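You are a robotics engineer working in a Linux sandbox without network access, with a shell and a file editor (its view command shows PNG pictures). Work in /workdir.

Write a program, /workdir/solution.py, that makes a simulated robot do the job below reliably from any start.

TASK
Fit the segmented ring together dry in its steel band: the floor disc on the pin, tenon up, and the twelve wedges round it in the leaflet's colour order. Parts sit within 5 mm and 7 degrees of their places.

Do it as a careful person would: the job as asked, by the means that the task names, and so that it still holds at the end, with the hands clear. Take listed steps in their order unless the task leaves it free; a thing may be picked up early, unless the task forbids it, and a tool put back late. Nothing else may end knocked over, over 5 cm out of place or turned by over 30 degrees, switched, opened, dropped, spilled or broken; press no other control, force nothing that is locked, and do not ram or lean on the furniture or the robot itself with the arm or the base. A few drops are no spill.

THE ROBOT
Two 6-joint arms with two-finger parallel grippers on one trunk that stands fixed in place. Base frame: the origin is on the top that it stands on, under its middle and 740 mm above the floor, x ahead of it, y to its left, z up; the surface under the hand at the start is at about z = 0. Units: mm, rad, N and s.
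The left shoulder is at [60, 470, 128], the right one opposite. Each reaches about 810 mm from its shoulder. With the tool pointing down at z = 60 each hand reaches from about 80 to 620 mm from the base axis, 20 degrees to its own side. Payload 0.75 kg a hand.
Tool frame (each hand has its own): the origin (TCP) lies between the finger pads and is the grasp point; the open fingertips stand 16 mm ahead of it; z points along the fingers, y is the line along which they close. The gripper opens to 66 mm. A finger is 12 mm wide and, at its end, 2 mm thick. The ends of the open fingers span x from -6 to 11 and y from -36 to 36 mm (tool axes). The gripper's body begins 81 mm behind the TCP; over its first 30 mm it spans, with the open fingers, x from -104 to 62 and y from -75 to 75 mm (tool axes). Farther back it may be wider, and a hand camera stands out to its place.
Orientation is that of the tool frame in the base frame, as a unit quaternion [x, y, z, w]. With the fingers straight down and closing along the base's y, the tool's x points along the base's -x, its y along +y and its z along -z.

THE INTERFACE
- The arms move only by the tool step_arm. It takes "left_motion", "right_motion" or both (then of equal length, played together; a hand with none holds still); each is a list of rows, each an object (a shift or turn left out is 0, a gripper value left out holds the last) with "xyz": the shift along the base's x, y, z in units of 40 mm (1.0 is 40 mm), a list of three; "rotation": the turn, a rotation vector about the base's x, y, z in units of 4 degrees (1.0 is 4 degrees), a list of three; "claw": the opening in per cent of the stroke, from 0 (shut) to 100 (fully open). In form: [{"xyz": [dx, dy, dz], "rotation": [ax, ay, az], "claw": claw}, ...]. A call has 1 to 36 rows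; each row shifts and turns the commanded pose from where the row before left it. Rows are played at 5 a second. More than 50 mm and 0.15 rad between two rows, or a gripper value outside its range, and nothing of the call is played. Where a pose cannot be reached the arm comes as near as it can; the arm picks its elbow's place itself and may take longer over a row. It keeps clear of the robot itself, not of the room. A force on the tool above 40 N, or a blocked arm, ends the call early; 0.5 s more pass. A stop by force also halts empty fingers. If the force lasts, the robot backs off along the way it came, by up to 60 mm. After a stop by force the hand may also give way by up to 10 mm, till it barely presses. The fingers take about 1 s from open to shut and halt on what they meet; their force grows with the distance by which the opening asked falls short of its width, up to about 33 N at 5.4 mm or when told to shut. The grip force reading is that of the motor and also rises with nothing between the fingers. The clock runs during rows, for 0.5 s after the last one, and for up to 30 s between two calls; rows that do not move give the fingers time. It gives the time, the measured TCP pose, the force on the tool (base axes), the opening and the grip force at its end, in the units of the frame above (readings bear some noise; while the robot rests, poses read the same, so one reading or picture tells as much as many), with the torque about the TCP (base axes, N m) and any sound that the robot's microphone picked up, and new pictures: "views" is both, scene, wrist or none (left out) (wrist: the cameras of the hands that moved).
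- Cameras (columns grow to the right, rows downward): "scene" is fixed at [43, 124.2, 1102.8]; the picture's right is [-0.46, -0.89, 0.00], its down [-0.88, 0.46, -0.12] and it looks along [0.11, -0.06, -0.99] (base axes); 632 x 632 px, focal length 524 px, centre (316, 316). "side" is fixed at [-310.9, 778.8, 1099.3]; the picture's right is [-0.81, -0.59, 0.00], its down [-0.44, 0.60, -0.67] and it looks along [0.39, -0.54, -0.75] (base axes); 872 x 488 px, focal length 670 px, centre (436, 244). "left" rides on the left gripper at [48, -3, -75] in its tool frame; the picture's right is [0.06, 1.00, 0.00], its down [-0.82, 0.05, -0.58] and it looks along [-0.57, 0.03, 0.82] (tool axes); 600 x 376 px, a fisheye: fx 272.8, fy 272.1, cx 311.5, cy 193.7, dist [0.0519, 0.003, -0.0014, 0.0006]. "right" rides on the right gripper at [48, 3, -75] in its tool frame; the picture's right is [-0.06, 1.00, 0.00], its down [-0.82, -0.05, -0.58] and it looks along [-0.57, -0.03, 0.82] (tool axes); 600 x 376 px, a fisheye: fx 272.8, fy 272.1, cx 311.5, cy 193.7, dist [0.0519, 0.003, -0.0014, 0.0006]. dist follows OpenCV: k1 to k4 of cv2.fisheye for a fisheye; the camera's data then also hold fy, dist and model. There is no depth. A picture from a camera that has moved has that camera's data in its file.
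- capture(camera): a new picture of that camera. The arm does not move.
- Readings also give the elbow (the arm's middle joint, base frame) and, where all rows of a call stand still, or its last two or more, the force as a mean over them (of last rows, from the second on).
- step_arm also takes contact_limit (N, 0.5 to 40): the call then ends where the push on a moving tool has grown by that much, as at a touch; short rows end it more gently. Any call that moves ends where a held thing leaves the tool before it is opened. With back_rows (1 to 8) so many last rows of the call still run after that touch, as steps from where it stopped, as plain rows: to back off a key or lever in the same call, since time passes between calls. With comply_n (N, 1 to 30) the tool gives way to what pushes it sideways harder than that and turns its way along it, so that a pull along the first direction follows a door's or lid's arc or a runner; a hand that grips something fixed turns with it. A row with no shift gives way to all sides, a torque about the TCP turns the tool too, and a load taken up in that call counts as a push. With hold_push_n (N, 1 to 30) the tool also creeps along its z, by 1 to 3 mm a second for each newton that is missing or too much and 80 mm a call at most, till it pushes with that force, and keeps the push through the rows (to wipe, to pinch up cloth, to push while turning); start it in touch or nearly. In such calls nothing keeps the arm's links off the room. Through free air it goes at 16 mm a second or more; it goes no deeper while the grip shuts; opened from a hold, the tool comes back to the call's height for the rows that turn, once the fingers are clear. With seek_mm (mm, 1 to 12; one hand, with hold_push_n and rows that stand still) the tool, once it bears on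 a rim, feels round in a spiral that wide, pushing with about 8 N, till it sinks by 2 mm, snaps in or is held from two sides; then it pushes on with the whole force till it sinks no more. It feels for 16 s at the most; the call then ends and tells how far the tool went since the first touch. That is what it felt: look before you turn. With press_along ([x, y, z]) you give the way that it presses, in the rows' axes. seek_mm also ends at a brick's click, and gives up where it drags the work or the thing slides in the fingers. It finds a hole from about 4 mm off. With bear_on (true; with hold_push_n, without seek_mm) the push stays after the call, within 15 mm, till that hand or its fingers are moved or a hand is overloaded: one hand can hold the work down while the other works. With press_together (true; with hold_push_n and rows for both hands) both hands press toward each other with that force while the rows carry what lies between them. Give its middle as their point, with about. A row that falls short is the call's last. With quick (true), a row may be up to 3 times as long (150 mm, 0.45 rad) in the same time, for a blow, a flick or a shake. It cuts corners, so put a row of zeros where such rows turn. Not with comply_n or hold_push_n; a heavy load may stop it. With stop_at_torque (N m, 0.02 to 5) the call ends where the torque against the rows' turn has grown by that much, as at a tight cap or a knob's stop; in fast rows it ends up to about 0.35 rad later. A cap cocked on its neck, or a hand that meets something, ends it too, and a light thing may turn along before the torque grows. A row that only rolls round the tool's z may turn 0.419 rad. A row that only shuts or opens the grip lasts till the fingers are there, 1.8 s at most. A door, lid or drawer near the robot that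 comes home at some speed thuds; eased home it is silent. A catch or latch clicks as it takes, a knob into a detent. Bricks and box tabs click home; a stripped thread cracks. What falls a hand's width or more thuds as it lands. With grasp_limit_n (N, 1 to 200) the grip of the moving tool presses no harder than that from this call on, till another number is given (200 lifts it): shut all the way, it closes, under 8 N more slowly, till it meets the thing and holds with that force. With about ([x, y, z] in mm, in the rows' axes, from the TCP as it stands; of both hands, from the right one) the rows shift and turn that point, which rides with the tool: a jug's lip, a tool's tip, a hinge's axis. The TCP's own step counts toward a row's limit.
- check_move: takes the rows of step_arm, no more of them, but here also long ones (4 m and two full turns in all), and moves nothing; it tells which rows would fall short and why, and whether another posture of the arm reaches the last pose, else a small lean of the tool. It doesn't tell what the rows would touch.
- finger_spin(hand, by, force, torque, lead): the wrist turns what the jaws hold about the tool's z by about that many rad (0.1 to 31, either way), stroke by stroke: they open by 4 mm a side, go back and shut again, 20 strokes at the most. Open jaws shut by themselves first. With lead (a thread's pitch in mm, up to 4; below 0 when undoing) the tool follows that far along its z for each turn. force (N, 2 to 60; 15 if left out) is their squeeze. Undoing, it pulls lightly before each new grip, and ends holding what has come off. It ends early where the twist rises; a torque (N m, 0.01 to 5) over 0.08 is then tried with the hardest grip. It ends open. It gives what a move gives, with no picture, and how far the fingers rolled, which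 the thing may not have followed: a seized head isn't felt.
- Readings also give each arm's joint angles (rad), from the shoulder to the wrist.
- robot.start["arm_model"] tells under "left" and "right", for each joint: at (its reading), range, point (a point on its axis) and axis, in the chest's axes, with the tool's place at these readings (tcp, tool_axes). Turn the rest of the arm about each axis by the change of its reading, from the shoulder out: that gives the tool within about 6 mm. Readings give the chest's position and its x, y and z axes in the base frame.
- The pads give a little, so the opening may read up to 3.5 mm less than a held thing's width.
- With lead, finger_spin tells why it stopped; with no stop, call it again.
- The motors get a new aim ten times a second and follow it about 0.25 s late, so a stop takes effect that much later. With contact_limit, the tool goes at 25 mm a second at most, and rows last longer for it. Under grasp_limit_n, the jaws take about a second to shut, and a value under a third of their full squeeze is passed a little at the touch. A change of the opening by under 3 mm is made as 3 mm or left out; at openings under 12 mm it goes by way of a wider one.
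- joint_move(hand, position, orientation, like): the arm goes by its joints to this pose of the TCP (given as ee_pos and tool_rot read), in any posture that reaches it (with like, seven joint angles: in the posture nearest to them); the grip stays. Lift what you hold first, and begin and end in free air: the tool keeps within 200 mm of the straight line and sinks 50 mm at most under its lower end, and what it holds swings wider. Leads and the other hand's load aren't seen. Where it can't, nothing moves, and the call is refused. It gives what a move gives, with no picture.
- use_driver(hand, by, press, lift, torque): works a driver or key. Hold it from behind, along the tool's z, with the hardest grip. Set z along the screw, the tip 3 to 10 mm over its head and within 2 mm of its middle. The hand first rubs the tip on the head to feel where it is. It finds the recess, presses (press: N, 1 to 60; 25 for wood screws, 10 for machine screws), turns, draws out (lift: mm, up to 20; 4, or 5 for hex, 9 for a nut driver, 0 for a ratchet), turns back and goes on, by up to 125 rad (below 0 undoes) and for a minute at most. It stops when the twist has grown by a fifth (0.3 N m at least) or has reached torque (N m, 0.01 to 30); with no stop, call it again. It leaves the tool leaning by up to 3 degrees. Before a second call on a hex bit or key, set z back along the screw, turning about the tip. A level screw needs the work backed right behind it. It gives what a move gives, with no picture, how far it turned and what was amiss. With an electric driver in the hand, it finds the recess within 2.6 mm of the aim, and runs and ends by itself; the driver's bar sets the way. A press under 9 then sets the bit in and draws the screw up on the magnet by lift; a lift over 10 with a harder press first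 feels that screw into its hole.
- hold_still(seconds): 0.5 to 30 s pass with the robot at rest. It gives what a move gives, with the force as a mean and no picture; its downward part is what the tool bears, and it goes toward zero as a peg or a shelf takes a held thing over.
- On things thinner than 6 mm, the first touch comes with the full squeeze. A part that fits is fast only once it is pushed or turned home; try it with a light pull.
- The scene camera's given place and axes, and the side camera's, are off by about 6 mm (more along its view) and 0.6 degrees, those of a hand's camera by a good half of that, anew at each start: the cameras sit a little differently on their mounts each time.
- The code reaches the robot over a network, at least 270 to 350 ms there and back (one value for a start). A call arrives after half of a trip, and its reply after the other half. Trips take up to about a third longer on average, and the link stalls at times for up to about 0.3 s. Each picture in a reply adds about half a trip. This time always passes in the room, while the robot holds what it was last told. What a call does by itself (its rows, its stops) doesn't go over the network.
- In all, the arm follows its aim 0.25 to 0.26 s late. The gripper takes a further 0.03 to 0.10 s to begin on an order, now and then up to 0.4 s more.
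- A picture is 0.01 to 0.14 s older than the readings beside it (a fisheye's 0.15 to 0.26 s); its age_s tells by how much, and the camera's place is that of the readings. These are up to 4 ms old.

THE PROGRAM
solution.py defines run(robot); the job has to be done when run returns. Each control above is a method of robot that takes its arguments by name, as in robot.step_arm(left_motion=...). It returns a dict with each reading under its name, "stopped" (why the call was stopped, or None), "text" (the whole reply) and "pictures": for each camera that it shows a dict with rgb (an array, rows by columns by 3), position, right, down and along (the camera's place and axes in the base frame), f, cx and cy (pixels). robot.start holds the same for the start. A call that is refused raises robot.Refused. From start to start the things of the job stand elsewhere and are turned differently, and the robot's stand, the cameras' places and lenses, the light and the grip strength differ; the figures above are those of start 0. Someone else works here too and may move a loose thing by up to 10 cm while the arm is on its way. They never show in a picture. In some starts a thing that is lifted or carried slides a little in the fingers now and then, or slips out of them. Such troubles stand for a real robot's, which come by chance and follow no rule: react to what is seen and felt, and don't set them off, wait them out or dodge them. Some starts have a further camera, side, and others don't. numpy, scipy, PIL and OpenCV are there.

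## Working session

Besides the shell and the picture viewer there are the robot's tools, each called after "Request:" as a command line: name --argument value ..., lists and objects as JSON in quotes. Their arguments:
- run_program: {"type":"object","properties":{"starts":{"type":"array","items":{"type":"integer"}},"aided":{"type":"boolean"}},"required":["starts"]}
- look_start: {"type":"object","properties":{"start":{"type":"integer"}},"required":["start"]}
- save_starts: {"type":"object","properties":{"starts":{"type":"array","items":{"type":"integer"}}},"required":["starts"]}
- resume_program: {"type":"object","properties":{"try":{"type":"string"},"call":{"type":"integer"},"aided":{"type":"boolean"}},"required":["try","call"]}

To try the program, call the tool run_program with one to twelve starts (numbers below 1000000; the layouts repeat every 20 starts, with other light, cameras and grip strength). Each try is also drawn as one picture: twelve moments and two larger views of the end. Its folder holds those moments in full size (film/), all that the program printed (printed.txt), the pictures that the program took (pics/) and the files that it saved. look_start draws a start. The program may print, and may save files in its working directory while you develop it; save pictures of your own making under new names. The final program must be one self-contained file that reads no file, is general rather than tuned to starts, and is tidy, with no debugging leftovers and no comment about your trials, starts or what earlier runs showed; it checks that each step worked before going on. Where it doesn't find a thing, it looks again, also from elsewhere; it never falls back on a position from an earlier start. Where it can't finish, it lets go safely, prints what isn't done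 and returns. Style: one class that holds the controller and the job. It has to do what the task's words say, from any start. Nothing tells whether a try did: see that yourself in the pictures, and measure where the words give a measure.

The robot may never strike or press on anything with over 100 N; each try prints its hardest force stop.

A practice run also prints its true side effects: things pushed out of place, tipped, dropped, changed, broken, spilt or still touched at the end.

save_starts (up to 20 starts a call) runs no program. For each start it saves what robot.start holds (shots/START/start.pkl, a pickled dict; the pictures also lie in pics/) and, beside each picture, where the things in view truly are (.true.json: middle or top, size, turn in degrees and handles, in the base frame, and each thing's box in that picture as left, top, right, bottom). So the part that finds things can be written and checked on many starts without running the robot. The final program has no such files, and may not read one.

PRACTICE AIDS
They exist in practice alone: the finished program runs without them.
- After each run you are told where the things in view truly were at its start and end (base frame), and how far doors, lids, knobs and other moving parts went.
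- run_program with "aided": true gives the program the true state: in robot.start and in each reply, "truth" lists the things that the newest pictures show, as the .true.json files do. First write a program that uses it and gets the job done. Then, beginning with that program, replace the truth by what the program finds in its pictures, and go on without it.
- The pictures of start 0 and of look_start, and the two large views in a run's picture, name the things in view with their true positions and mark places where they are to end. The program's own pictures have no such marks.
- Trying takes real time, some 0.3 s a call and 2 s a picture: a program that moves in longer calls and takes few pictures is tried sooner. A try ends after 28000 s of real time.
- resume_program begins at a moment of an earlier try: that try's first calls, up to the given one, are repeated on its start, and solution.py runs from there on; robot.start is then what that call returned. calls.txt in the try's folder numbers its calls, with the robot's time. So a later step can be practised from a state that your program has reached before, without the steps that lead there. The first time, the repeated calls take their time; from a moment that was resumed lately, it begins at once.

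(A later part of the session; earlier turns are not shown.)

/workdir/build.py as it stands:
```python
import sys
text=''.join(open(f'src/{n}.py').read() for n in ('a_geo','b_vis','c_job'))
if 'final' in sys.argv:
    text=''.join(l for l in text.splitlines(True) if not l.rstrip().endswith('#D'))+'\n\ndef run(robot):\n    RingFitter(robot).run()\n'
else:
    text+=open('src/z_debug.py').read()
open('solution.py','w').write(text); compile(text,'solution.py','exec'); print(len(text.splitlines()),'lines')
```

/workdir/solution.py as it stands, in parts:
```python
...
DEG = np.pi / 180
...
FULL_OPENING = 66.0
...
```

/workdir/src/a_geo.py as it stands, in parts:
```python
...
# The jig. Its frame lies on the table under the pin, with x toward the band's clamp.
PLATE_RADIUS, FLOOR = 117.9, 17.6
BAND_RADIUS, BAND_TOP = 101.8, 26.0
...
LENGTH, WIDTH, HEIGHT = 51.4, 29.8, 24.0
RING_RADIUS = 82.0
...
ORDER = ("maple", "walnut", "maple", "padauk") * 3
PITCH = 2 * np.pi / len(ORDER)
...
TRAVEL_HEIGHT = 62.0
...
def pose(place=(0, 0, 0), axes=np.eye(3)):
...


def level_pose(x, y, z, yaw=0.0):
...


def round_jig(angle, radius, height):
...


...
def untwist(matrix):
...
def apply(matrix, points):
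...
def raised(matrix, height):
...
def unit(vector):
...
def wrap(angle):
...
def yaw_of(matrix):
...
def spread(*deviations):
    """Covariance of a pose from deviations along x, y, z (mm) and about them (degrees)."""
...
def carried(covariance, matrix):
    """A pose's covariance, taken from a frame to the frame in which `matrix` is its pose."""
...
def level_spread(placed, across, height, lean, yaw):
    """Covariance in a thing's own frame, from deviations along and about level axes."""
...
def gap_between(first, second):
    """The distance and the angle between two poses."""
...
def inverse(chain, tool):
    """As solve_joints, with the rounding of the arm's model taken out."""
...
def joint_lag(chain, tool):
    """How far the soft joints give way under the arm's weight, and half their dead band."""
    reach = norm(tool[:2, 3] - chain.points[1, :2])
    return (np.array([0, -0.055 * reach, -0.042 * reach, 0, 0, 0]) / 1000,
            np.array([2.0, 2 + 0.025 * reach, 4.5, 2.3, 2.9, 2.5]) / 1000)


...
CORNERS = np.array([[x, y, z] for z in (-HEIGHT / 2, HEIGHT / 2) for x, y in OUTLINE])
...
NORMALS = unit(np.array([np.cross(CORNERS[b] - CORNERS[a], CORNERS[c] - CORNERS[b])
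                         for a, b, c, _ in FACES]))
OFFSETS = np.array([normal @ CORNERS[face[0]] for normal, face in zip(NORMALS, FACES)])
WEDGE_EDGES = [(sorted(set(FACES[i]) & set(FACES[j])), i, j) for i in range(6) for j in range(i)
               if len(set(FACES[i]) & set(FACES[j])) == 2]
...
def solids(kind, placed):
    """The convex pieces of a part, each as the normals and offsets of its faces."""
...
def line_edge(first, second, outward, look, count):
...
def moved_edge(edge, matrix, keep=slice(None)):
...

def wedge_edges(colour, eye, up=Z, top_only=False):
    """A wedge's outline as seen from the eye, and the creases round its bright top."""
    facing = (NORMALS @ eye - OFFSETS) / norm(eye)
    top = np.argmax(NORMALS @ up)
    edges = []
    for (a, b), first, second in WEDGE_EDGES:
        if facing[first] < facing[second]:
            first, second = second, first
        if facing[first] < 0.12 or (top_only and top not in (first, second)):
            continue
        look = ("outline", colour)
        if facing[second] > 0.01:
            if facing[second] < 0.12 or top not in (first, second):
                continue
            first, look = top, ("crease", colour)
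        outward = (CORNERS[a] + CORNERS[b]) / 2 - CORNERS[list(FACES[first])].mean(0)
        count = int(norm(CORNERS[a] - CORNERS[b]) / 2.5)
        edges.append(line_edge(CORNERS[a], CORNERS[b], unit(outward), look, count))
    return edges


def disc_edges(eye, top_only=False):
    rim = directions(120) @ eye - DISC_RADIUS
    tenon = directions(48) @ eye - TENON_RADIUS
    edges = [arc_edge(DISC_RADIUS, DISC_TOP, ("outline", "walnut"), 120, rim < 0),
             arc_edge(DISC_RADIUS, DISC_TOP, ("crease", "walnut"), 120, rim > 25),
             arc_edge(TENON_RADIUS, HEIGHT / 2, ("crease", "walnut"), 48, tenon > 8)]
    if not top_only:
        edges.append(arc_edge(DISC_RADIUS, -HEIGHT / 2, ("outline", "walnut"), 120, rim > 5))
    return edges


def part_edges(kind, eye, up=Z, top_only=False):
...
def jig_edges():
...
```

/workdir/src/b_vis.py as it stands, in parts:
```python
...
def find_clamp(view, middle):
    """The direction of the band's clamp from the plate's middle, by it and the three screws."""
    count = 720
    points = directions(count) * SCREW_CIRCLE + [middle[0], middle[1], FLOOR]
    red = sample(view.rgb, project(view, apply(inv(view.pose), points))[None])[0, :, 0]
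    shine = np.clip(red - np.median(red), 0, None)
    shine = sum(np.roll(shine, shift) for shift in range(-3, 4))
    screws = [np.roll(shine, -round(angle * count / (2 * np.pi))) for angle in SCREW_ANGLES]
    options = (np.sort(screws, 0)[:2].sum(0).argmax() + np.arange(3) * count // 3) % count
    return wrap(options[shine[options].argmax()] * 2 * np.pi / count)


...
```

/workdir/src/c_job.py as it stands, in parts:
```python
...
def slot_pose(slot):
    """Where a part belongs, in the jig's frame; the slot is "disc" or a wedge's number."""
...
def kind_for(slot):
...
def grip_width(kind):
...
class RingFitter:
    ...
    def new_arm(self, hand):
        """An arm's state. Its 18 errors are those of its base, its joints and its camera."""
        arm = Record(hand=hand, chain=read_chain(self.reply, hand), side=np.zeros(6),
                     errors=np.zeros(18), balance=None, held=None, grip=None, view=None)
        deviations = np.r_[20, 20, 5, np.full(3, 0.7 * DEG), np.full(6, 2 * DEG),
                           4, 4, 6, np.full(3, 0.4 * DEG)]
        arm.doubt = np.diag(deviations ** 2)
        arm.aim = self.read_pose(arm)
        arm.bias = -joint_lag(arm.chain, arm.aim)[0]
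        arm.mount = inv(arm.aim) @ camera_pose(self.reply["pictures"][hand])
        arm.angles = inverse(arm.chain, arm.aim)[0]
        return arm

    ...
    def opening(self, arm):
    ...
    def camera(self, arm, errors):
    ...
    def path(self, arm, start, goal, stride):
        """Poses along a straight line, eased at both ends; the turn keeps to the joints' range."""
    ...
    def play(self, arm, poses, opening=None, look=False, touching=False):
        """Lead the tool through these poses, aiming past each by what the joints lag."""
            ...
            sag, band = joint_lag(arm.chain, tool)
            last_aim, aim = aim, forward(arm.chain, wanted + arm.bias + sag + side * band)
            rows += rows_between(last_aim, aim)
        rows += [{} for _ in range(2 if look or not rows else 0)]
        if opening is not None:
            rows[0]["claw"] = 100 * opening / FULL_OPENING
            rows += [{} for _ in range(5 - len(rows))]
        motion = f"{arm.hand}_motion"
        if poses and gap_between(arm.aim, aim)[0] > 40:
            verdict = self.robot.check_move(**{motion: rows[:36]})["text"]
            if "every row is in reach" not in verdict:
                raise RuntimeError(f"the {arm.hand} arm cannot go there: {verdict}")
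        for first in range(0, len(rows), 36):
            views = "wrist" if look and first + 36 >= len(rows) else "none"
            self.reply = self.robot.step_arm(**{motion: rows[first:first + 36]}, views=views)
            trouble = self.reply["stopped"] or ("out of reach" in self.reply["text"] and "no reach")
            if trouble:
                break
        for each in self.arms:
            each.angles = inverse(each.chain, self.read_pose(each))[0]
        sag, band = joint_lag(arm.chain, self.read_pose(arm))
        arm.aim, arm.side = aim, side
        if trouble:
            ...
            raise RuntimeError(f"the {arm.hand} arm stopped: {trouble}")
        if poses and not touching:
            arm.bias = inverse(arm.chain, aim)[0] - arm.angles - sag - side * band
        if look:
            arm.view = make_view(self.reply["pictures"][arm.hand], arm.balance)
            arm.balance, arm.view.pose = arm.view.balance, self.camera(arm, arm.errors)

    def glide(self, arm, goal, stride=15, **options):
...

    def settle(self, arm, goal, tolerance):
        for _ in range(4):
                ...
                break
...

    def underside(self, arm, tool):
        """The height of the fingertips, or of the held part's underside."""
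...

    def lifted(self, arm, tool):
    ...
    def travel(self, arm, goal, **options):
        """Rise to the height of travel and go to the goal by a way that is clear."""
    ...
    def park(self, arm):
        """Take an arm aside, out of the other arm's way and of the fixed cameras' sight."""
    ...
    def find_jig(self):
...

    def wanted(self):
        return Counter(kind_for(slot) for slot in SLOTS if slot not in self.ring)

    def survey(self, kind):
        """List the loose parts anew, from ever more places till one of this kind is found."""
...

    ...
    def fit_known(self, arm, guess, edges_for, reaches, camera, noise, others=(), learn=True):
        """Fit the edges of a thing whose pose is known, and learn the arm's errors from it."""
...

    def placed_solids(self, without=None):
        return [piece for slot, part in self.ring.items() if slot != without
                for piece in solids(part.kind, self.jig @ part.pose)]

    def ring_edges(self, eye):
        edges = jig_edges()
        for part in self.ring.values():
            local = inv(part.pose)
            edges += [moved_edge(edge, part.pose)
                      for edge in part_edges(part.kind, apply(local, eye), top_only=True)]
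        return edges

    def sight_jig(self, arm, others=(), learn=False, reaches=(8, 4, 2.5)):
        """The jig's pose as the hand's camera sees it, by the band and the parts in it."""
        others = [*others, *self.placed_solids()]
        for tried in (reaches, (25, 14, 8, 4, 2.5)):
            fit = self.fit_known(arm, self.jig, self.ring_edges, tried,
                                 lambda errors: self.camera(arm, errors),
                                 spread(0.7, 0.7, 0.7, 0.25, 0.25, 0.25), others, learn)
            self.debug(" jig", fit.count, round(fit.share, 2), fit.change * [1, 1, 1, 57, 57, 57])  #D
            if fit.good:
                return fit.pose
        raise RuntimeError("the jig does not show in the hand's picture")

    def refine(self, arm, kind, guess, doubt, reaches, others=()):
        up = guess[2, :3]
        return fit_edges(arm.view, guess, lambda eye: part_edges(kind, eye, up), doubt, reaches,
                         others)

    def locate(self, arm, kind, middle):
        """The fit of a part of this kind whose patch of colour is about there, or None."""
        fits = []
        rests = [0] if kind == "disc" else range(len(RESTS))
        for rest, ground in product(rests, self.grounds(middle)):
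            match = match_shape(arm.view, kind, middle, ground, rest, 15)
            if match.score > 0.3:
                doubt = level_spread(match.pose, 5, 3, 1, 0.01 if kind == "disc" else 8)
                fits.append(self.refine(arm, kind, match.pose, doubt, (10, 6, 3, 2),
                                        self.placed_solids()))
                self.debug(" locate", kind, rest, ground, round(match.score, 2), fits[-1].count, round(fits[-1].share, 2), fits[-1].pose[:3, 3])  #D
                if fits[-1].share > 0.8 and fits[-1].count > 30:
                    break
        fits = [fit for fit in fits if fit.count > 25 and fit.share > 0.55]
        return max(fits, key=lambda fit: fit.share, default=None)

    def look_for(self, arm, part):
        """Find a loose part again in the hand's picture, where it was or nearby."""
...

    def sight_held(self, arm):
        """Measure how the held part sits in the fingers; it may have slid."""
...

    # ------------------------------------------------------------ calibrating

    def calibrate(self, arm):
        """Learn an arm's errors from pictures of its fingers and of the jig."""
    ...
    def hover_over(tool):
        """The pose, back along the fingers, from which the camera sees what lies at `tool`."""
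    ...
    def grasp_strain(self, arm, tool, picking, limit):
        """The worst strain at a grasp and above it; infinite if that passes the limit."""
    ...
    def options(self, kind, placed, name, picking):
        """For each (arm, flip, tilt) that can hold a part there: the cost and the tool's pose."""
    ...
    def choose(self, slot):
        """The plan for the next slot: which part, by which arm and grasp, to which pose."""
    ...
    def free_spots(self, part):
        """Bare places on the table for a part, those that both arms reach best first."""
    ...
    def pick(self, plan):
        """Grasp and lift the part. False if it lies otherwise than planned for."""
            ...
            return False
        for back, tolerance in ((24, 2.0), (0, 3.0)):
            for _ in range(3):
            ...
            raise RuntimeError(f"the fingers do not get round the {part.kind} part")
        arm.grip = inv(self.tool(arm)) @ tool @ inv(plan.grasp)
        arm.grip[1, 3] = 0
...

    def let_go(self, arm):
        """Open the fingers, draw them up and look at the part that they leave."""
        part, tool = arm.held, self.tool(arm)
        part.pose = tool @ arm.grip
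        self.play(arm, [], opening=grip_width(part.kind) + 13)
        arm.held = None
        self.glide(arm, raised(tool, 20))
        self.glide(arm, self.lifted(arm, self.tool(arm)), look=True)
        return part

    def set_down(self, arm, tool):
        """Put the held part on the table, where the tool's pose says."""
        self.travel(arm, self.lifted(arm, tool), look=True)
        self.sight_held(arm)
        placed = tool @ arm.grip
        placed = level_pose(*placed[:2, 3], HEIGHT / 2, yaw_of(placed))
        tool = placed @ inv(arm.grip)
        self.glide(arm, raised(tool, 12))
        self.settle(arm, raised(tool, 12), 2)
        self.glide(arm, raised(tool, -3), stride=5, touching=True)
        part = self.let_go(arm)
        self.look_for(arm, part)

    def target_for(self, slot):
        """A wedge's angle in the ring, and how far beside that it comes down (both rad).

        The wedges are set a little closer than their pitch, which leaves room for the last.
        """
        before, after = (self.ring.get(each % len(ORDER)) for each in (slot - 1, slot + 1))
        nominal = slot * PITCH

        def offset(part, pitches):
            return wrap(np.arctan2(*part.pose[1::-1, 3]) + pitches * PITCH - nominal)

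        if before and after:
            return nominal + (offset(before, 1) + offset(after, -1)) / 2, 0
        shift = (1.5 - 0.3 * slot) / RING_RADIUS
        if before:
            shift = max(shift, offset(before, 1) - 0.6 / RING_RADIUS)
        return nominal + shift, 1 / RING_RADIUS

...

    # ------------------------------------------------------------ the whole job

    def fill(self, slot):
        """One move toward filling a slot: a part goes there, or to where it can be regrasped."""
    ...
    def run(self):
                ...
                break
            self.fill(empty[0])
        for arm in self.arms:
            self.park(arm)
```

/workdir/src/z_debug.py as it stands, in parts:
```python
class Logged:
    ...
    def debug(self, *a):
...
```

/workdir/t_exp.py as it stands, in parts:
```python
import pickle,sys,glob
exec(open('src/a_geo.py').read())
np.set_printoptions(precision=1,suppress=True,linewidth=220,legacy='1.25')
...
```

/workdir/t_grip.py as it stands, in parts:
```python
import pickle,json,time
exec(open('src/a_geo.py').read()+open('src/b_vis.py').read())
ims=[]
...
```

```bash
cd /workdir && tail -45 runs/009_start10/solution.py; python3 t_exp.py 009
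```

```text
def finger_edges(opening):
    edges = []
    for side in (1, -1):
        corners = (FINGER_OUTLINE + Y * opening / 2) * [1, side, 1]
        for first, second, outward in zip(corners, corners[1:], (X, -side * Y, -side * Y)):
            edges.append(line_edge(first, second, outward, ("finger", None), 12))
    return edges



def finger_points(opening):
    """Points on the lowest 20 mm of the two fingers, in the tool's frame."""
    return np.array([[TIP_X + x * (5.5 + 0.3 * up), side * (opening / 2 + back * (2 + 0.5 * up)),
                      TIP_Z - up]
                     for side, x, back, up in product((1, -1), (1, -1), (0, 1), (0, 6, 12, 20))])


def grasp_pose(flip, tilt):
    """The tool in a part's frame: it closes along x and leans by `tilt` about that line."""
    return (level_pose(0, 0, HEIGHT / 2 - 6, flip * np.pi / 2) @ DOWN @ pose(axes=turn(Y * tilt))
            @ pose((1 - TIP_X, 0, 5 - TIP_Z)))
import pickle
def run(robot):
    st=robot.start; h='left'; ch=read_chain(st,h); log=[]
    rp=lambda r:pose(r[h+'_ee_pos'],Rotation.from_quat(r[h+'_tool_rot']).as_matrix())
    robot.step_arm(right_motion=[{'xyz':[0,-0.8,0]}]*10)
    aim=rp(st); qc=inverse(ch,aim)[0]
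    def goq(q,tag,n=1,still=2,**kw):
        nonlocal aim,qc
        rows=[]
        for i in range(n):
            T=forward(ch,qc+(q-qc)*(i+1)/n); rows+=rows_between(aim,T); aim=T
        r=robot.step_arm(left_motion=rows+[{}]*still,**kw); qc=q.copy(); log.append((tag,q.copy(),r))
    G=level_pose(308,-20,90,-1.57)@DOWN
    q0=inverse(ch,G)[0]; q1=inverse(ch,raised(G,-10))[0]+np.array([6,20,10,6,-6,6])*1e-3
    goq(q0,'go',28)
    for tag,n,still,kw in (('A',1,2,{}),('B',2,2,{}),('F',10,2,{}),('L',2,6,{})):
        for i in range(5): goq(q1,tag+'d',n,still,**kw); goq(q0,tag+'u',n,still,**kw)
    goq(q1,'x',3)
    for i in range(8): goq(qc+1e-5,'C')
    for i in range(3): goq(qc,'D')
    for i in range(5): goq(q1-np.array([0,.028,0,0,0,0]),'E1'); goq(q1,'E2')
    for i in range(10): goq(qc+np.array([1,1,2,1,-1,1])*1e-3,'R',1)
    for i in range(10): goq(qc+np.array([1,1,2,1,-1,1])*1e-3,'S',4)
    pickle.dump((st,log),open('log.pkl','wb'))
go lag [ 12.  -7.  14. -16. -24.   7.] sd [0. 0. 0. 0. 0. 0.] pos sd [0. 0. 0.] j1 [12] j3 [14]
Ad lag [ 11.   2.   0. -15.  -8.   9.] sd [2.6 0.  7.9 1.8 6.4 1.5] pos sd [1.  1.  2.3] j1 [15  9 13 11  8] j3 [  9 -10  -2  -7   9]
Au lag [  6. -21.  -0. -18. -11.   4.] sd [2.3 0.  5.  1.2 4.  1.6] pos sd [0.9 1.  1.7] j1 [9 7 7 7 2] j3 [-7 -4  3  7  0]
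Bd lag [  8.  -2.  -3. -15.  -6.   7.] sd [ 0.5  1.1 10.   0.   5.1  0.5] pos sd [0.8 1.4 2.4] j1 [8 9 9 9 8] j3 [ 11  -7   2  -5 -19]
Bu lag [  5. -25. -12. -21.  -6.   1.] sd [1.6 1.1 5.2 0.  5.1 1.4] pos sd [0.6 0.4 1.9] j1 [7 7 5 7 3] j3 [-21 -11  -7  -7 -14]
Fd lag [  8.   1.  -7. -14.  -3.   6.] sd [0.4 1.  7.  1.5 5.9 1.1] pos sd [0.3 0.5 2. ] j1 [9 9 9 8 9] j3 [-10  -9   5  -5 -16]
Fu lag [  4. -21.  -4. -17. -10.   1.] sd [1.5 0.  5.1 1.1 2.8 1.2] pos sd [0.4 0.5 1.3] j1 [3 3 7 5 5] j3 [  2 -11  -9  -2   0]
Ld lag [  7.  -0.  -6. -14.  -5.   7.] sd [1.9 1.5 6.  2.  4.8 2.1] pos sd [1.1 1.2 1.3] j1 [8 4 9 9 9] j3 [ -2   2  -7  -7 -16]
Lu lag [  5. -24.  -0. -19. -12.   3.] sd [0.8 1.5 7.  2.6 4.4 1.8] pos sd [0.5 0.6 2.2] j1 [7 5 5 5 5] j3 [  9 -11   0  -4   5]
x lag [  9.   2. -10. -13.   1.   9.] sd [0. 0. 0. 0. 0. 0.] pos sd [0. 0. 0.] j1 [9] j3 [-10]
C lag [  9.   2. -10. -15.   1.   9.] sd [0.  0.8 0.  0.  0.4 0. ] pos sd [0.1 0.1 0.2] j1 [9 9 9 9 9 9 9 9] j3 [-10 -10 -10 -10 -10 -10 -10 -10]
D lag [  9.   0. -10. -15.  -0.   9.] sd [0. 0. 0. 0. 0. 0.] pos sd [0. 0. 0.] j1 [9 9 9] j3 [-10 -10 -10]
E1 lag [  9. -26.  -2. -17. -10.   7.] sd [0.  0.8 4.8 1.1 5.2 0. ] pos sd [0.2 0.6 1.6] j1 [9 9 9 9 9] j3 [-7 -3  7 -3 -5]
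E2 lag [  9.   3.  -7. -17.  -6.   7.] sd [0.  0.8 3.1 0.  2.4 0. ] pos sd [0.2 0.4 1.1] j1 [9 9 9 9 9] j3 [-10  -5  -7  -2 -10]
R lag [  8.   4. -10. -14.  -4.   7.] sd [0.8 1.5 4.1 1.7 5.2 1. ] pos sd [0.7 0.3 0.8] j1 [ 9  8  9  8  9 10  9  9  8  7] j3 [-14 -12 -15 -16  -6  -2  -9 -12 -10  -8]
S lag [  7.   4. -10. -12.  -3.  10.] sd [0.6 1.2 3.3 1.1 4.8 2.2] pos sd [0.5 0.5 0.5] j1 [8 7 8 8 7 8 7 8 9 8] j3 [-11 -12 -17  -7  -6 -10 -13 -11  -7  -7]
```

```bash
cd /workdir && python3 - <<'E'
import re
def sub(f,a,b,c=1):
    t=open(f).read(); assert t.count(a)>=1,(f,a[:60]); assert c!=1 or t.count(a)==1,(t.count(a),a[:60]); open(f,'w').write(t.replace(a,b))
def between(f,a,b,new):
    t=open(f).read(); i=t.index(a); j=t.index(b,i) if b else len(t); open(f,'w').write(t[:i]+new+t[j:])
open('ed.py','w').write('''def sub(f,a,b,c=1):
    t=open(f).read(); assert t.count(a)>=1,(f,a[:60]); assert c!=1 or t.count(a)==1,(t.count(a),a[:60]); open(f,'w').write(t.replace(a,b))
def between(f,a,b,new):
    t=open(f).read(); i=t.index(a); j=t.index(b,i) if b else len(t); open(f,'w').write(t[:i]+new+t[j:])
G,V,J='src/a_geo.py','src/b_vis.py','src/c_job.py'
''')
G,V,J='src/a_geo.py','src/b_vis.py','src/c_job.py'
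sub(G,'117.9, 17.6','117.9, 17.8')
sub(G,'np.array([2.0, 2 + 0.025 * reach, 4.5, 2.3, 2.9, 2.5])','np.array([2.0, 1 + 0.021 * reach, 3.0, 2.0, 2.2, 2.5])')
between(G,'def wedge_edges','def disc_edges','''def wedge_edges(colour, eye, up=Z, top_only=False):
    """A wedge's outline as seen from the eye, and the creases round its bright top."""
    facing = (NORMALS @ eye - OFFSETS) / norm(eye)
    top = np.argmax(NORMALS @ up)
    edges = []
    for (a, b), first, second in WEDGE_EDGES:
        least, most = sorted(facing[[first, second]])
        if most <= 0 or (top not in (first, second) and (top_only or least > 0)):
            continue
        if least <= 0:
            look, outward = ("outline", colour), NORMALS[first] + NORMALS[second]
        elif least > 0.12:
            look, outward = ("crease", colour), NORMALS[first] + NORMALS[second] - NORMALS[top]
        else:
            continue
        count = int(norm(CORNERS[a] - CORNERS[b]) / 2.5)
        edges.append(line_edge(CORNERS[a], CORNERS[b], unit(outward), look, count))
    return edges


''')
sub(G,'''    return edges



def finger_points''','''    return edges


def finger_points''')
sub(V,"    return wrap(options[shine[options].argmax()] * 2 * np.pi / count)","""    angles = wrap(options * 2 * np.pi / count)
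    return angles[np.argmax(shine[options] + 0.3 * shine[options].max() * np.cos(angles))]""")

# ---- motion
sub(J,"errors=np.zeros(18), balance=None, held=None, grip=None, view=None)","errors=np.zeros(18), bias_doubt=9.0, balance=None, held=None, grip=None,\n                     view=None, jig=None)")
sub(J,'''        if poses and gap_between(arm.aim, aim)[0] > 40:''','''        distance, angle = gap_between(arm.aim, aim)
        if distance > 60:''')
sub(J,'''        if poses and not touching:
            arm.bias = inverse(arm.chain, aim)[0] - arm.angles - sag - side * band
''','''        if poses and not touching:
            doubt = arm.bias_doubt + 0.1 + (distance / 100 + angle) ** 2
            arm.bias_doubt = doubt / (doubt + 1)
            lag = inverse(arm.chain, aim)[0] - arm.angles - sag - side * band
            arm.bias = arm.bias + arm.bias_doubt * (lag - arm.bias)
''')
between(J,'    def settle(','    def underside','')

# ---- seeing
between(J,'    def ring_edges','    def refine(','''    def ring_edges(self, eye):
        """The edges of the jig and of the parts in it, but for those that a push may shift."""
        edges = jig_edges()
        for part in self.ring.values():
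            for edge in part_edges(part.kind, apply(inv(part.pose), eye), top_only=True):
                if part.kind == "disc" or abs(edge.tangents[0, 1]) > 0.9:
                    edges.append(moved_edge(edge, part.pose))
        return edges

    def held_solids(self, arm):
        return [] if arm.held is None else solids(arm.held.kind, self.tool(arm) @ arm.grip)

    def sight_jig(self, arm, others=(), learn=False, reaches=(8, 4, 2.5)):
        """Measure the jig's pose as the hand's camera sees it."""
        others = [*others, *self.held_solids(arm), *self.placed_solids()]
        for tried in (reaches, (25, 14, 8, 4, 2.5)):
            fit = self.fit_known(arm, self.jig, self.ring_edges, tried,
                                 lambda errors: self.camera(arm, errors),
                                 spread(0.7, 0.7, 0.7, 0.25, 0.25, 0.25), others, learn)
            self.debug(" jig", fit.count, round(fit.share, 2), fit.change * [1, 1, 1, 57, 57, 57])  #D
            if fit.good:
                arm.jig = fit.pose
                return
        raise RuntimeError("the jig does not show in the hand's picture")

    def sight_seated(self, arm, slot, guess):
        """Fit a part that is taken to be seated at about this pose in the jig's frame."""
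        guess = arm.jig @ guess
        doubt = level_spread(guess, 2, 0.3, 0.2, 0.01 if slot == "disc" else 2)
        others = self.placed_solids(slot, arm.jig) + self.held_solids(arm)
        fit = self.refine(arm, kind_for(slot), guess, doubt, (8, 4, 2), others)
        fit.pose, fit.good = inv(arm.jig) @ fit.pose, fit.count > 20 and fit.share > 0.6
        return fit

    def review_ring(self, arm):
        """Measure anew the parts of the ring that are in sight. Gives their slots."""
        found = []
        for slot, part in self.ring.items():
            fit = self.sight_seated(arm, slot, part.pose)
            self.debug("  review", slot, fit.count, round(fit.share, 2), untwist(inv(slot_pose(slot)) @ fit.pose) * [1, 1, 1, 57, 57, 57])  #D
            if fit.good:
                part.pose = fit.pose
                found.append(slot)
        return found

''')
sub(J,'''    def placed_solids(self, without=None):
        return [piece for slot, part in self.ring.items() if slot != without
                for piece in solids(part.kind, self.jig @ part.pose)]''','''    def placed_solids(self, without=None, jig=None):
        jig = self.jig if jig is None else jig
        return [piece for slot, part in self.ring.items() if slot != without
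                for piece in solids(part.kind, jig @ part.pose)]''')
between(J,'    def wanted(self)','    def survey','')
between(J,'    def sight_held','    # ------------------------------------------------------------ calibrating','''    def holds(self, arm):
        return arm.held is not None and -5 < self.opening(arm) - grip_width(arm.held.kind) < 2

    def sight_held(self, arm):
        """Measure how the held part sits in the fingers; it may have slid."""
        kind, tool = arm.held.kind, self.tool(arm)
        if not self.holds(arm):
            raise RuntimeError(f"the {kind} part is not in the fingers")
        fits = []
        for scale, reaches in ((1, (6, 3, 2)), (4, (30, 18, 10, 5, 2.5))):
            slide = spread(2 * scale, 0.5, 2 * scale, 0.7, 2 * scale, 0.7)
            doubt = carried(slide, pose(axes=arm.grip[:3, :3].T))
            fits.append(self.refine(arm, kind, tool @ arm.grip, doubt, reaches))
            self.debug(" held", fits[-1].count, round(fits[-1].share, 2), fits[-1].change * [1, 1, 1, 57, 57, 57])  #D
            if fits[-1].share > 0.75:
                break
        fit = fits[-1] if fits[-1].share > fits[0].share + 0.1 else fits[0]
        if fit.count < 12 or fit.share < 0.45:
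            raise RuntimeError(f"cannot make out the {kind} part in the fingers")
        arm.grip = inv(tool) @ fit.pose

''')

# ---- picking and placing
between(J,'        for back, tolerance in ((24, 2.0)','        arm.grip = inv(self.tool(arm)) @ tool','''        across = (opening - grip_width(part.kind)) / 2 - 1.5
        for back, slack in ((24, [4, across / 2, 5]), (0, [2.5, across, 1.8])):
            for _ in range(5):
                self.glide(arm, tool @ pose(-Z * back), opening=opening, look=True)
                doubt = level_spread(part.pose, 2, 2, 0.7, 0.01 if part.kind == "disc" else 2)
                fit = self.refine(arm, part.kind, part.pose, doubt, (10, 5, 2.5),
                                  self.placed_solids())
                if fit.count < 20 or fit.share < 0.55:
                    self.debug(" gone", fit.count, fit.share)  #D
                    self.glide(arm, self.hover_over(tool))
                    return False
                part.pose = fit.pose
                tool = part.pose @ relative
                miss = np.abs(inv(tool @ pose(-Z * back)) @ self.tool(arm))[:3, 3]
                self.debug(" near", back, fit.count, round(fit.share, 2), untwist(inv(tool @ pose(-Z * back)) @ self.tool(arm)) * [1, 1, 1, 57, 57, 57])  #D
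                if (miss < slack).all() or (miss[2] > 8 and not back):
                    break
            if (miss > 2 * np.array(slack)).any():
                raise RuntimeError(f"the fingers do not get round the {part.kind} part")
''')
between(J,'    def let_go','    # ------------------------------------------------------------ the whole job','''    def let_go(self, arm):
        """Open the fingers, draw them up and look at the part that they leave."""
        part, tool = arm.held, self.tool(arm)
        part.pose = tool @ arm.grip
        self.play(arm, [], opening=grip_width(part.kind) + 13)
        arm.held = None
        clear = raised(tool, 20)
        self.play(arm, self.path(arm, tool, clear, 7) + [self.lifted(arm, clear)], look=True)
        return part

    def set_down(self, arm, tool):
        """Put the held part on the table, where the tool's pose says."""
        placed = tool @ arm.grip
        placed = level_pose(*placed[:2, 3], HEIGHT / 2, yaw_of(placed))
        self.travel(arm, self.lifted(arm, tool), look=True)
        self.sight_held(arm)
        for height in (25, 10):
            self.glide(arm, raised(placed @ inv(arm.grip), height))
        self.glide(arm, raised(placed @ inv(arm.grip), -3), stride=5, touching=True)
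        self.look_for(arm, self.let_go(arm))

    def angles_for(self, slot):
        """Where round the ring a wedge comes down, and where it is then slid to.

        The wedges are first set a little closer than their pitch, to leave room for the last.
        """
        nominal = slot * PITCH
        before, after = (
            wrap(yaw_of(self.ring[each % len(ORDER)].pose) - each * PITCH)
            if each % len(ORDER) in self.ring else None for each in (slot - 1, slot + 1))
        if before is not None and after is not None:
            return nominal + (before + after) / 2, nominal
        home = (1.8 - 0.36 * slot) / RING_RADIUS
        if after is not None:
            return nominal + min(home, after - 2.5 / RING_RADIUS), nominal + home
        entry = home if before is None else max(home, before + 2.5 / RING_RADIUS)
        return nominal + entry, nominal + home

    def miss_of(self, arm, goal):
        """By sight, how far the held part is from a pose in the jig's frame, in that pose's axes."""
        self.sight_held(arm)
        self.sight_jig(arm)
        miss = untwist(inv(arm.jig @ goal) @ self.tool(arm) @ arm.grip)
        self.debug("miss", goal[2, 3].round(), miss * [1, 1, 1, 57, 57, 57], self.reply[f"{arm.hand}_contact_force"])  #D
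        return miss

    def steer(self, arm, goal, slack):
        """Bring the held part, in free air, to a pose in the jig's frame."""
        for _ in range(4):
            self.glide(arm, arm.jig @ goal @ inv(arm.grip), stride=8, look=True)
            miss = self.miss_of(arm, goal)
            if miss[2] > 7 or (np.abs(miss) < [*slack, 4, 0.03, 0.03, 0.03]).all():
                break
        return miss[2] < 7

    def lower(self, arm, goal, sway):
        """Lower the held part to its seat, swaying it so that it slips off any rim it meets."""
        start = (inv(arm.jig @ goal) @ self.tool(arm) @ arm.grip)[2, 3]
        heights, phases = np.linspace(start, 0, 17)[1:], np.arange(1, 17) * np.pi / 4
        steps = [*np.c_[sway[0] * np.sin(phases), sway[1] * np.cos(phases), heights], -Z, -2 * Z]
        self.play(arm, [arm.jig @ goal @ pose(step) @ inv(arm.grip) for step in steps],
                  look=True, touching=True)
        return self.miss_of(arm, goal)[2] < (2.5 if arm.held.kind == "disc" else 4)

    def slide(self, arm, home):
        """Slide the held wedge along the band, with any that are in its way."""
        push = np.array([0, 0, -1.0])
        for _ in range(4):
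            self.glide(arm, arm.jig @ home @ pose(push) @ inv(arm.grip), stride=2, look=True,
                       touching=True)
            miss = self.miss_of(arm, home)
            if abs(miss[1]) < 1:
                break
            push[1] -= 0.5 * miss[1]

    def insert(self, plan):
        """Carry the held part to its slot, seat it there and let go of it."""
        arm, slot = plan.arm, plan.slot
        seat = inv(self.jig) @ plan.place @ inv(plan.grasp)
        self.travel(arm, raised(self.jig @ seat @ inv(arm.grip), TRAVEL_HEIGHT - FLOOR), look=True)
        self.sight_held(arm)
        self.sight_jig(arm, learn=True)
        for attempt in range(5):
            if slot == "disc":
                stages, sway = [(raised(seat, 22), (3, 3)), (raised(seat, 11), (1.5, 1.5))], (1, 1)
            else:
                self.review_ring(arm)
                entry, home = self.angles_for(slot)
                seat, sway = round_jig(entry, RING_RADIUS, seat[2, 3]), (1, 0)
                stages = [(seat @ pose((3, 0, HEIGHT + 6)), (2.5, 1.5)),
                          (seat @ pose((1, 0, 13)), (1.5, 2))]
            if (all(self.steer(arm, *stage) for stage in stages[0 < attempt < 3:])
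                    and self.lower(arm, seat, np.array(sway) * (1 + 0.4 * attempt))):
                break
        else:
            raise RuntimeError(f"the {arm.held.kind} part does not go home")
        if slot != "disc":
            seat = round_jig(home, RING_RADIUS + 1, seat[2, 3])
            self.slide(arm, seat)
        self.check_seat(arm, self.let_go(arm), slot, seat)

    def check_seat(self, arm, part, slot, seat):
        """Measure a part that was just set in the ring, and count it as placed if it is."""
        self.sight_jig(arm, solids(part.kind, part.pose))
        fit = self.sight_seated(arm, slot, seat)
        self.debug("SEAT", slot, fit.count, round(fit.share, 2), untwist(inv(slot_pose(slot)) @ fit.pose) * [1, 1, 1, 57, 57, 57])  #D
        if not fit.good or norm((fit.pose - seat)[:3, 3]) > 5:
            raise RuntimeError(f"the {part.kind} part does not sit in its place")
        part.pose = fit.pose if slot != "disc" else pose(fit.pose[:3, 3])
        self.ring[slot] = part
        self.loose = [other for other in self.loose if other is not part]
        self.review_ring(arm)

''')
sub(J,'''            self.fill(empty[0])
''','''            self.fill(empty[0])
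''')
E
python3 build.py
```

```text
1453 lines
```

```bash
cd /workdir && python3 - <<'E'
from ed import *
between(J,'    # ------------------------------------------------------------ the whole job',None,'''    # ------------------------------------------------------------ the whole job

    def fill(self, slot):
        """One move toward filling a slot: a part goes there, or to where it can be regrasped."""
        plan = self.choose(slot)
        if plan is None:
            self.survey(kind_for(slot))
            plan = self.choose(slot)
        if plan is None:
            raise RuntimeError(f"no {kind_for(slot)} part can be taken up")
        self.debug("PLAN", slot, plan.slot, plan.arm.hand, plan.key[1], round(plan.key[2] / DEG), plan.pick[:3, 3], plan.place[:3, 3])  #D
        self.setbacks[id(plan.part), plan.key] += 0.2
        if self.pick(plan):
            if plan.slot is None:
                self.set_down(plan.arm, plan.place)
            else:
                self.setbacks[slot, plan.key] += 0.2
                self.insert(plan)

    def spot_for_held(self, arm):
        """The tool's pose for setting the held part down on a bare place near it."""
        here = self.tool(arm) @ arm.grip
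        spots = sorted(self.free_spots(arm.held), key=lambda spot: norm(spot[:2] - here[:2, 3]))
        for spot, yaw in product(spots[::3], (0, 0.5, -0.5, 1, -1, 2, -2)):
            tool = level_pose(*spot[:2], HEIGHT / 2, yaw_of(here) + yaw) @ inv(arm.grip)
            if self.grasp_strain(arm, tool, True, 0.5) < np.inf:
                return tool
        raise RuntimeError("there is no place to set the part down")

    def empty_hands(self):
        """After a failed step: set down what is held, and look for what was lost."""
        for arm in self.arms:
            part = arm.held
            if self.holds(arm):
                self.set_down(arm, self.spot_for_held(arm))
            elif part is not None:
                part.pose, part.seen, arm.held = self.tool(arm) @ arm.grip, False, None
                part.pose[2, 3] = HEIGHT / 2
                self.travel(arm, raised(self.lifted(arm, self.tool(arm)), 25), look=True,
                            opening=FULL_OPENING)
                if not self.look_for(arm, part):
                    self.survey(part.kind)

    def run(self):
        self.find_jig()
        for arm in self.arms[::-1]:
            self.calibrate(arm)
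        self.survey("disc")
        troubles = 0
        for _ in range(50):
            empty = [slot for slot in SLOTS if slot not in self.ring]
            if not empty or troubles > 6:
                break
            try:
                self.empty_hands()
                self.fill(empty[0])
            except (RuntimeError, self.robot.Refused) as trouble:
                troubles += 1
                print(f"Setback: {trouble}")
                self.debug("TROUBLE", trouble)  #D
        for arm in self.arms:
            self.park(arm)
''')
E
python3 build.py && python3 -m pyflakes solution.py 2>/dev/null | head; python3 -c "import solution"
```

```text
1486 lines
```

Request:
run_program --starts '[10,4]'

```text
start 10: the program ran to its end; ended at 807 s after 332 calls; force stops 0; side effects: none; picture: runs/010_start10/film.png
truly, at the start (base frame, mm): walnut floor disc middle [493.0, 258.0, 12.0], turned 63.0 degrees; maple wedge middle [162.0, 104.0, 12.0], turned 113.0 degrees; padauk wedge middle [144.0, 19.0, 12.0], turned -157.0 degrees; walnut wedge middle [405.0, -216.0, 12.0], turned 107.0 degrees; maple wedge middle [308.0, -246.0, 12.0], turned -112.0 degrees; padauk wedge middle [116.0, -125.0, 12.0], turned 100.0 degrees; walnut wedge middle [213.0, -233.0, 12.0], turned -157.0 degrees; maple wedge middle [429.0, -419.0, 12.0], turned 158.0 degrees; maple wedge middle [270.0, -432.0, 12.0], turned 117.0 degrees; walnut wedge middle [114.0, 201.0, 12.0], turned 108.0 degrees; maple wedge middle [281.0, 242.0, 12.0], turned -152.0 degrees; maple wedge middle [257.0, 378.0, 12.0], turned 126.0 degrees; padauk wedge middle [421.0, 112.0, 12.0], turned 43.0 degrees; leaflet middle [584.0, -69.0, 133.0], turned -89.0 degrees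; small plywood quarter middle [346.0, 500.0, 6.0], turned -90.0 degrees; small plywood quarter middle [451.0, 490.0, 6.0], turned -90.0 degrees
truly, at the end (base frame, mm): walnut floor disc middle [308.0, -30.0, 30.0], turned 64.0 degrees; maple wedge middle [268.0, 42.0, 30.0], turned 29.0 degrees; padauk wedge middle [378.0, -73.0, 30.0], turned -120.0 degrees; walnut wedge middle [380.0, 11.0, 30.0], turned -61.0 degrees; maple wedge middle [265.0, -101.0, 30.0], turned 149.0 degrees; padauk wedge middle [236.0, -71.0, 30.0], turned 119.0 degrees; walnut wedge middle [306.0, -113.0, 30.0], turned 179.0 degrees; maple wedge middle [347.0, -103.0, 30.0], turned -151.0 degrees; maple wedge middle [390.0, -30.0, 30.0], turned -90.0 degrees; walnut wedge middle [236.0, 11.0, 30.0], turned 59.0 degrees; maple wedge middle [350.0, 41.0, 30.0], turned -31.0 degrees; maple wedge middle [225.0, -30.0, 30.0], turned 89.0 degrees; padauk wedge middle [309.0, 53.0, 30.0], turned -1.0 degrees; small plywood quarter middle [241.0, 500.0, 6.0], turned -90.0 degrees; small plywood quarter middle [346.0, 500.0, 6.0], turned -90.0 degrees; small plywood quarter middle [451.0, 490.0, 6.0], turned -90.0 degrees
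Setback: cannot make out the maple part in the fingers
Setback: cannot make out the walnut part in the fingers
Setback: cannot make out the maple part in the fingers
placed 13 calls 332 clock 806.6

start 4: the program ran to its end; ended at 711 s after 284 calls; force stops 0; side effects: none; picture: runs/010_start4/film.png
truly, at the start (base frame, mm): walnut floor disc middle [510.0, 340.0, 12.0], turned -53.0 degrees; maple wedge middle [370.0, -233.0, 12.0], turned -18.0 degrees; padauk wedge middle [239.0, -186.0, 12.0], turned -56.0 degrees; walnut wedge middle [273.0, -108.0, 12.0], turned -108.0 degrees; maple wedge middle [448.0, -87.0, 12.0], turned -157.0 degrees; padauk wedge middle [507.0, 45.0, 12.0], turned 95.0 degrees; walnut wedge middle [346.0, -100.0, 12.0], turned -30.0 degrees; maple wedge middle [439.0, -320.0, 12.0], turned -94.0 degrees; maple wedge middle [273.0, -255.0, 12.0], turned -15.0 degrees; walnut wedge middle [97.0, 244.0, 12.0], turned -115.0 degrees; maple wedge middle [232.0, 236.0, 12.0], turned 9.0 degrees; maple wedge middle [163.0, 20.0, 12.0], turned 64.0 degrees; padauk wedge middle [308.0, 261.0, 12.0], turned -14.0 degrees; leaflet middle [651.0, 3.0, 133.0], turned -90.0 degrees; small plywood quarter middle [396.0, 600.0, 6.0], turned -90.0 degrees; small plywood quarter middle [291.0, 600.0, 6.0], turned -90.0 degrees
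truly, at the end (base frame, mm): walnut floor disc middle [358.0, 70.0, 30.0], turned 36.0 degrees; maple wedge middle [275.0, 74.0, 30.0], turned 87.0 degrees; padauk wedge middle [284.0, 33.0, 30.0], turned 117.0 degrees; walnut wedge middle [355.0, -12.0, 30.0], turned 177.0 degrees; maple wedge middle [441.0, 69.0, 30.0], turned -90.0 degrees; padauk wedge middle [360.0, 153.0, 30.0], turned -2.0 degrees; walnut wedge middle [288.0, 114.0, 30.0], turned 58.0 degrees; maple wedge middle [312.0, 1.0, 30.0], turned 147.0 degrees; maple wedge middle [397.0, -2.0, 30.0], turned -151.0 degrees; walnut wedge middle [430.0, 110.0, 30.0], turned -61.0 degrees; maple wedge middle [401.0, 141.0, 30.0], turned -31.0 degrees; maple wedge middle [319.0, 143.0, 30.0], turned 28.0 degrees; padauk wedge middle [429.0, 28.0, 30.0], turned -120.0 degrees; small plywood quarter middle [291.0, 600.0, 6.0], turned -90.0 degrees; small plywood quarter middle [396.0, 600.0, 6.0], turned -90.0 degrees; t-nut board middle [338.0, -665.0, 9.0], turned -90.0 degrees
Setback: the walnut part does not sit in its place
placed 13 calls 284 clock 711.0
```

View /workdir/runs/010_start10/film.png

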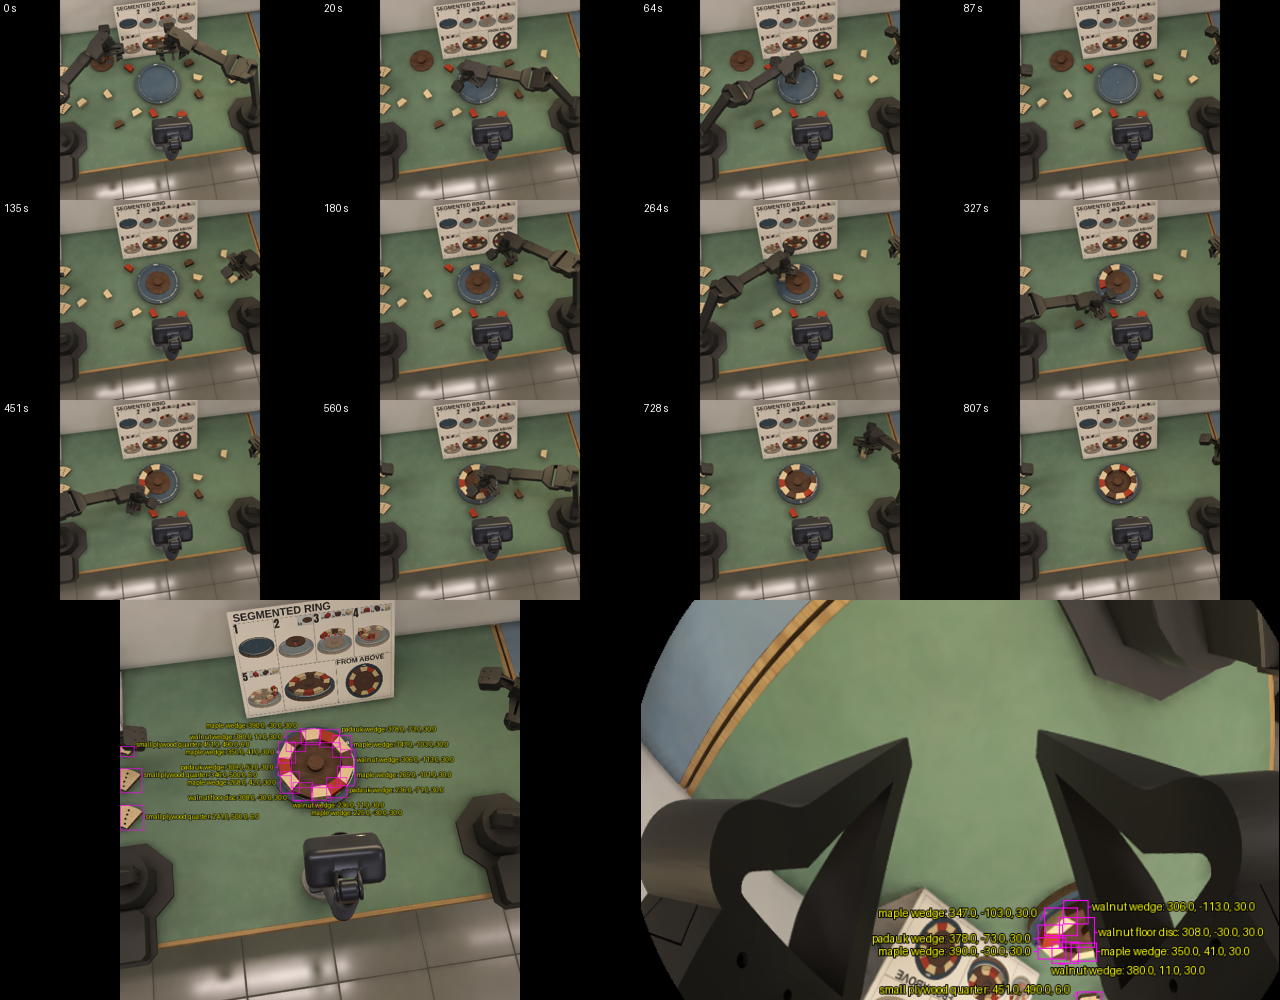

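```bash
cd /workdir && for r in runs/010_start10 runs/010_start4; do echo $r; grep -n -B4 -A3 TROUBLE $r/debug.txt | grep -v review | cut -c1-150; grep SEAT $r/debug.txt; done; cat runs/010_start10/printed.txt | head; head -5 runs/010_start10/calls.txt | cut -c1-200
```

```text
runs/010_start10
218-134  jig 211 0.81 [ 0.7 -0.1  0.3 -0.1 -0.2  0. ]
219-134 miss 30.0 [-1.3  4.2 -0.1  0.1  0.3  0.2] [1.1, -4.3, 5.2]
220-135  held 24 0.3 [ 0.  -0.2  0.3 -0.3  0.   0.1]
221-135  held 26 0.33 [ 0.1  0.3 -0.1 -2.  -0.   0. ]
222:135 TROUBLE cannot make out the maple part in the fingers
223-138  held 73 0.83 [ 0.1 -0.1  0.1 -0.2  0.2 -0.3]
224-143  locate maple 0 0.0 0.82 88 1.0 [240.1 140.8  12. ]
225-143 PLAN 4 4 left -1 0 [242.2 142.1  29. ] [278.3  68.4  46.8]
--
306-175  jig 159 0.7 [ 0.1  0.2 -0.3  0.   0.1  0.1]
307-175 miss 30.0 [-0.2  1.7 -0.5  0.4  0.1  0.5] [-0.5, 0.7, 2.3]
308-176  held 27 0.44 [ 0.1  0.5 -0.4 -0.6  0.   0.1]
309-176  held 29 0.44 [ 0.1  1.7 -2.   1.1  0.  -0.1]
310:176 TROUBLE cannot make out the walnut part in the fingers
311-179  held 59 0.83 [-0.1 -0.1  0.2 -0.5  0.   0.1]
312-184  locate walnut 0 0.0 0.85 67 0.76 [199.8 120.7  11.7]
313-184  locate walnut 1 0.0 0.67 25 0.32 [197.1 121.4  14.9]
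--
477-248  jig 148 0.86 [-0.1  0.3  0.3  0.1 -0.1  0.1]
478-248 miss 43.0 [-0.4  1.2  2.2  0.2  0.6  0.2] [0.8, 1.4, 2.0]
479-249  held 33 0.42 [ 0.  -0.   0.1 -0.  -0.   0. ]
480-249  held 33 0.42 [ 0.  -0.   0.1 -0.  -0.   0. ]
481:249 TROUBLE cannot make out the maple part in the fingers
482-252  held 72 0.82 [ 0.1  0.  -0.  -0.  -0.1 -0. ]
483-257  locate maple 0 0.0 0.82 88 1.0 [ 219.6 -140.9   11.7]
484-257 PLAN 8 8 right -1 0 [ 217.4 -139.7   28.7] [275.2 -73.6  46.8]
45 SEAT disc 92 0.99 [ 0.   0.1 -0.1  0.1  0.   0. ]
64 SEAT 0 86 0.98 [ 0.1  0.9  0.1 -0.   0.   1.2]
82 SEAT 1 63 0.83 [-0.1  0.2 -0.  -0.  -0.   1.3]
102 SEAT 2 83 0.94 [-0.7  1.3  0.1 -0.1 -0.   0.9]
121 SEAT 3 36 0.75 [ 0.2  0.8 -0.  -0.  -0.   0.4]
158 SEAT 4 85 0.98 [-0.3  1.1  0.2 -0.1 -0.   0.7]
200 SEAT 5 72 0.87 [ 0.6  1.  -0.1 -0.  -0.   0.3]
216 SEAT 6 53 0.98 [ 0.6  0.5  0.  -0.   0.  -0.2]
235 SEAT 7 64 0.94 [ 0.3 -0.2  0.1 -0.1 -0.  -0.5]
273 SEAT 8 46 0.94 [-0.5 -0.5 -0.1  0.   0.  -0.5]
292 SEAT 9 45 0.88 [ 0.9 -1.9 -0.   0.  -0.  -0.6]
311 SEAT 10 58 0.98 [-0.2 -1.2  0.1  0.  -0.  -1.1]
330 SEAT 11 43 0.98 [-0.  -2.4 -0.1  0.  -0.  -0.1]
runs/010_start4
267-154  jig 168 0.85 [-0.2 -0.4  0.1 -0.2 -0.1  0.1]
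268-154 miss 30.0 [-2.2  0.9  1.5  0.6 -0.1 -0.2] [-3.8, -9.5, 0.1]
269-156  jig 321 0.92 [-0.2 -0.4 -0.  -0.2 -0.1  0. ]
270-156 SEAT 5 32 0.55 [-1.   0.6  0.   0.  -0.  -0.3]
271:156 TROUBLE the walnut part does not sit in its place
272-156 PLAN 5 5 left 1 0 [286.6 118.7  48.2] [286.3 120.2  46.8]
273-161  locate walnut 0 17.8 0.6 45 0.82 [287. 120.  29.]
274-161 seen walnut [287. 120.  29.] 2.5 1 45.8 0.060929075160312623
47 SEAT disc 88 0.99 [ 0.3 -0.  -0.   0.1  0.1 89.5]
66 SEAT 0 54 1.0 [0.8 1.6 0.  0.  0.  0.9]
85 SEAT 1 68 0.83 [ 0.9  1.8 -0.1  0.  -0.   1.3]
103 SEAT 2 77 0.95 [ 0.1  1.9  0.1 -0.  -0.   0.6]
121 SEAT 3 51 0.88 [ 0.4  1.3 -0.  -0.  -0.   0.6]
138 SEAT 4 81 0.96 [-0.7  1.1  0.2 -0.  -0.  -0.1]
156 SEAT 5 32 0.55 [-1.   0.6  0.   0.  -0.  -0.3]
173 SEAT 5 35 0.62 [ 0.6 -0.2 -0.   0.  -0.  -0.6]
195 SEAT 6 41 1.0 [ 0.6 -0.9  0.1 -0.  -0.  -0.4]
212 SEAT 7 46 1.0 [-1.  -1.7 -0.2  0.  -0.  -2.4]
228 SEAT 8 60 0.95 [ 0.4 -0.3  0.1 -0.   0.  -0.5]
247 SEAT 9 30 0.75 [-0.4 -3.3 -0.   0.  -0.  -3.1]
262 SEAT 10 48 0.86 [ 0.1 -1.5  0.1 -0.   0.  -1.1]
282 SEAT 11 69 0.91 [ 0.3  0.5 -0.1  0.  -0.   0.2]
Setback: cannot make out the maple part in the fingers
Setback: cannot make out the walnut part in the fingers
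Setback: cannot make out the maple part in the fingers
placed 13 calls 332 clock 806.6
1 0.3 s check_move
2 3.0 s step_arm
3 3.4 s check_move
4 6.5 s step_arm
5 6.9 s capture
```

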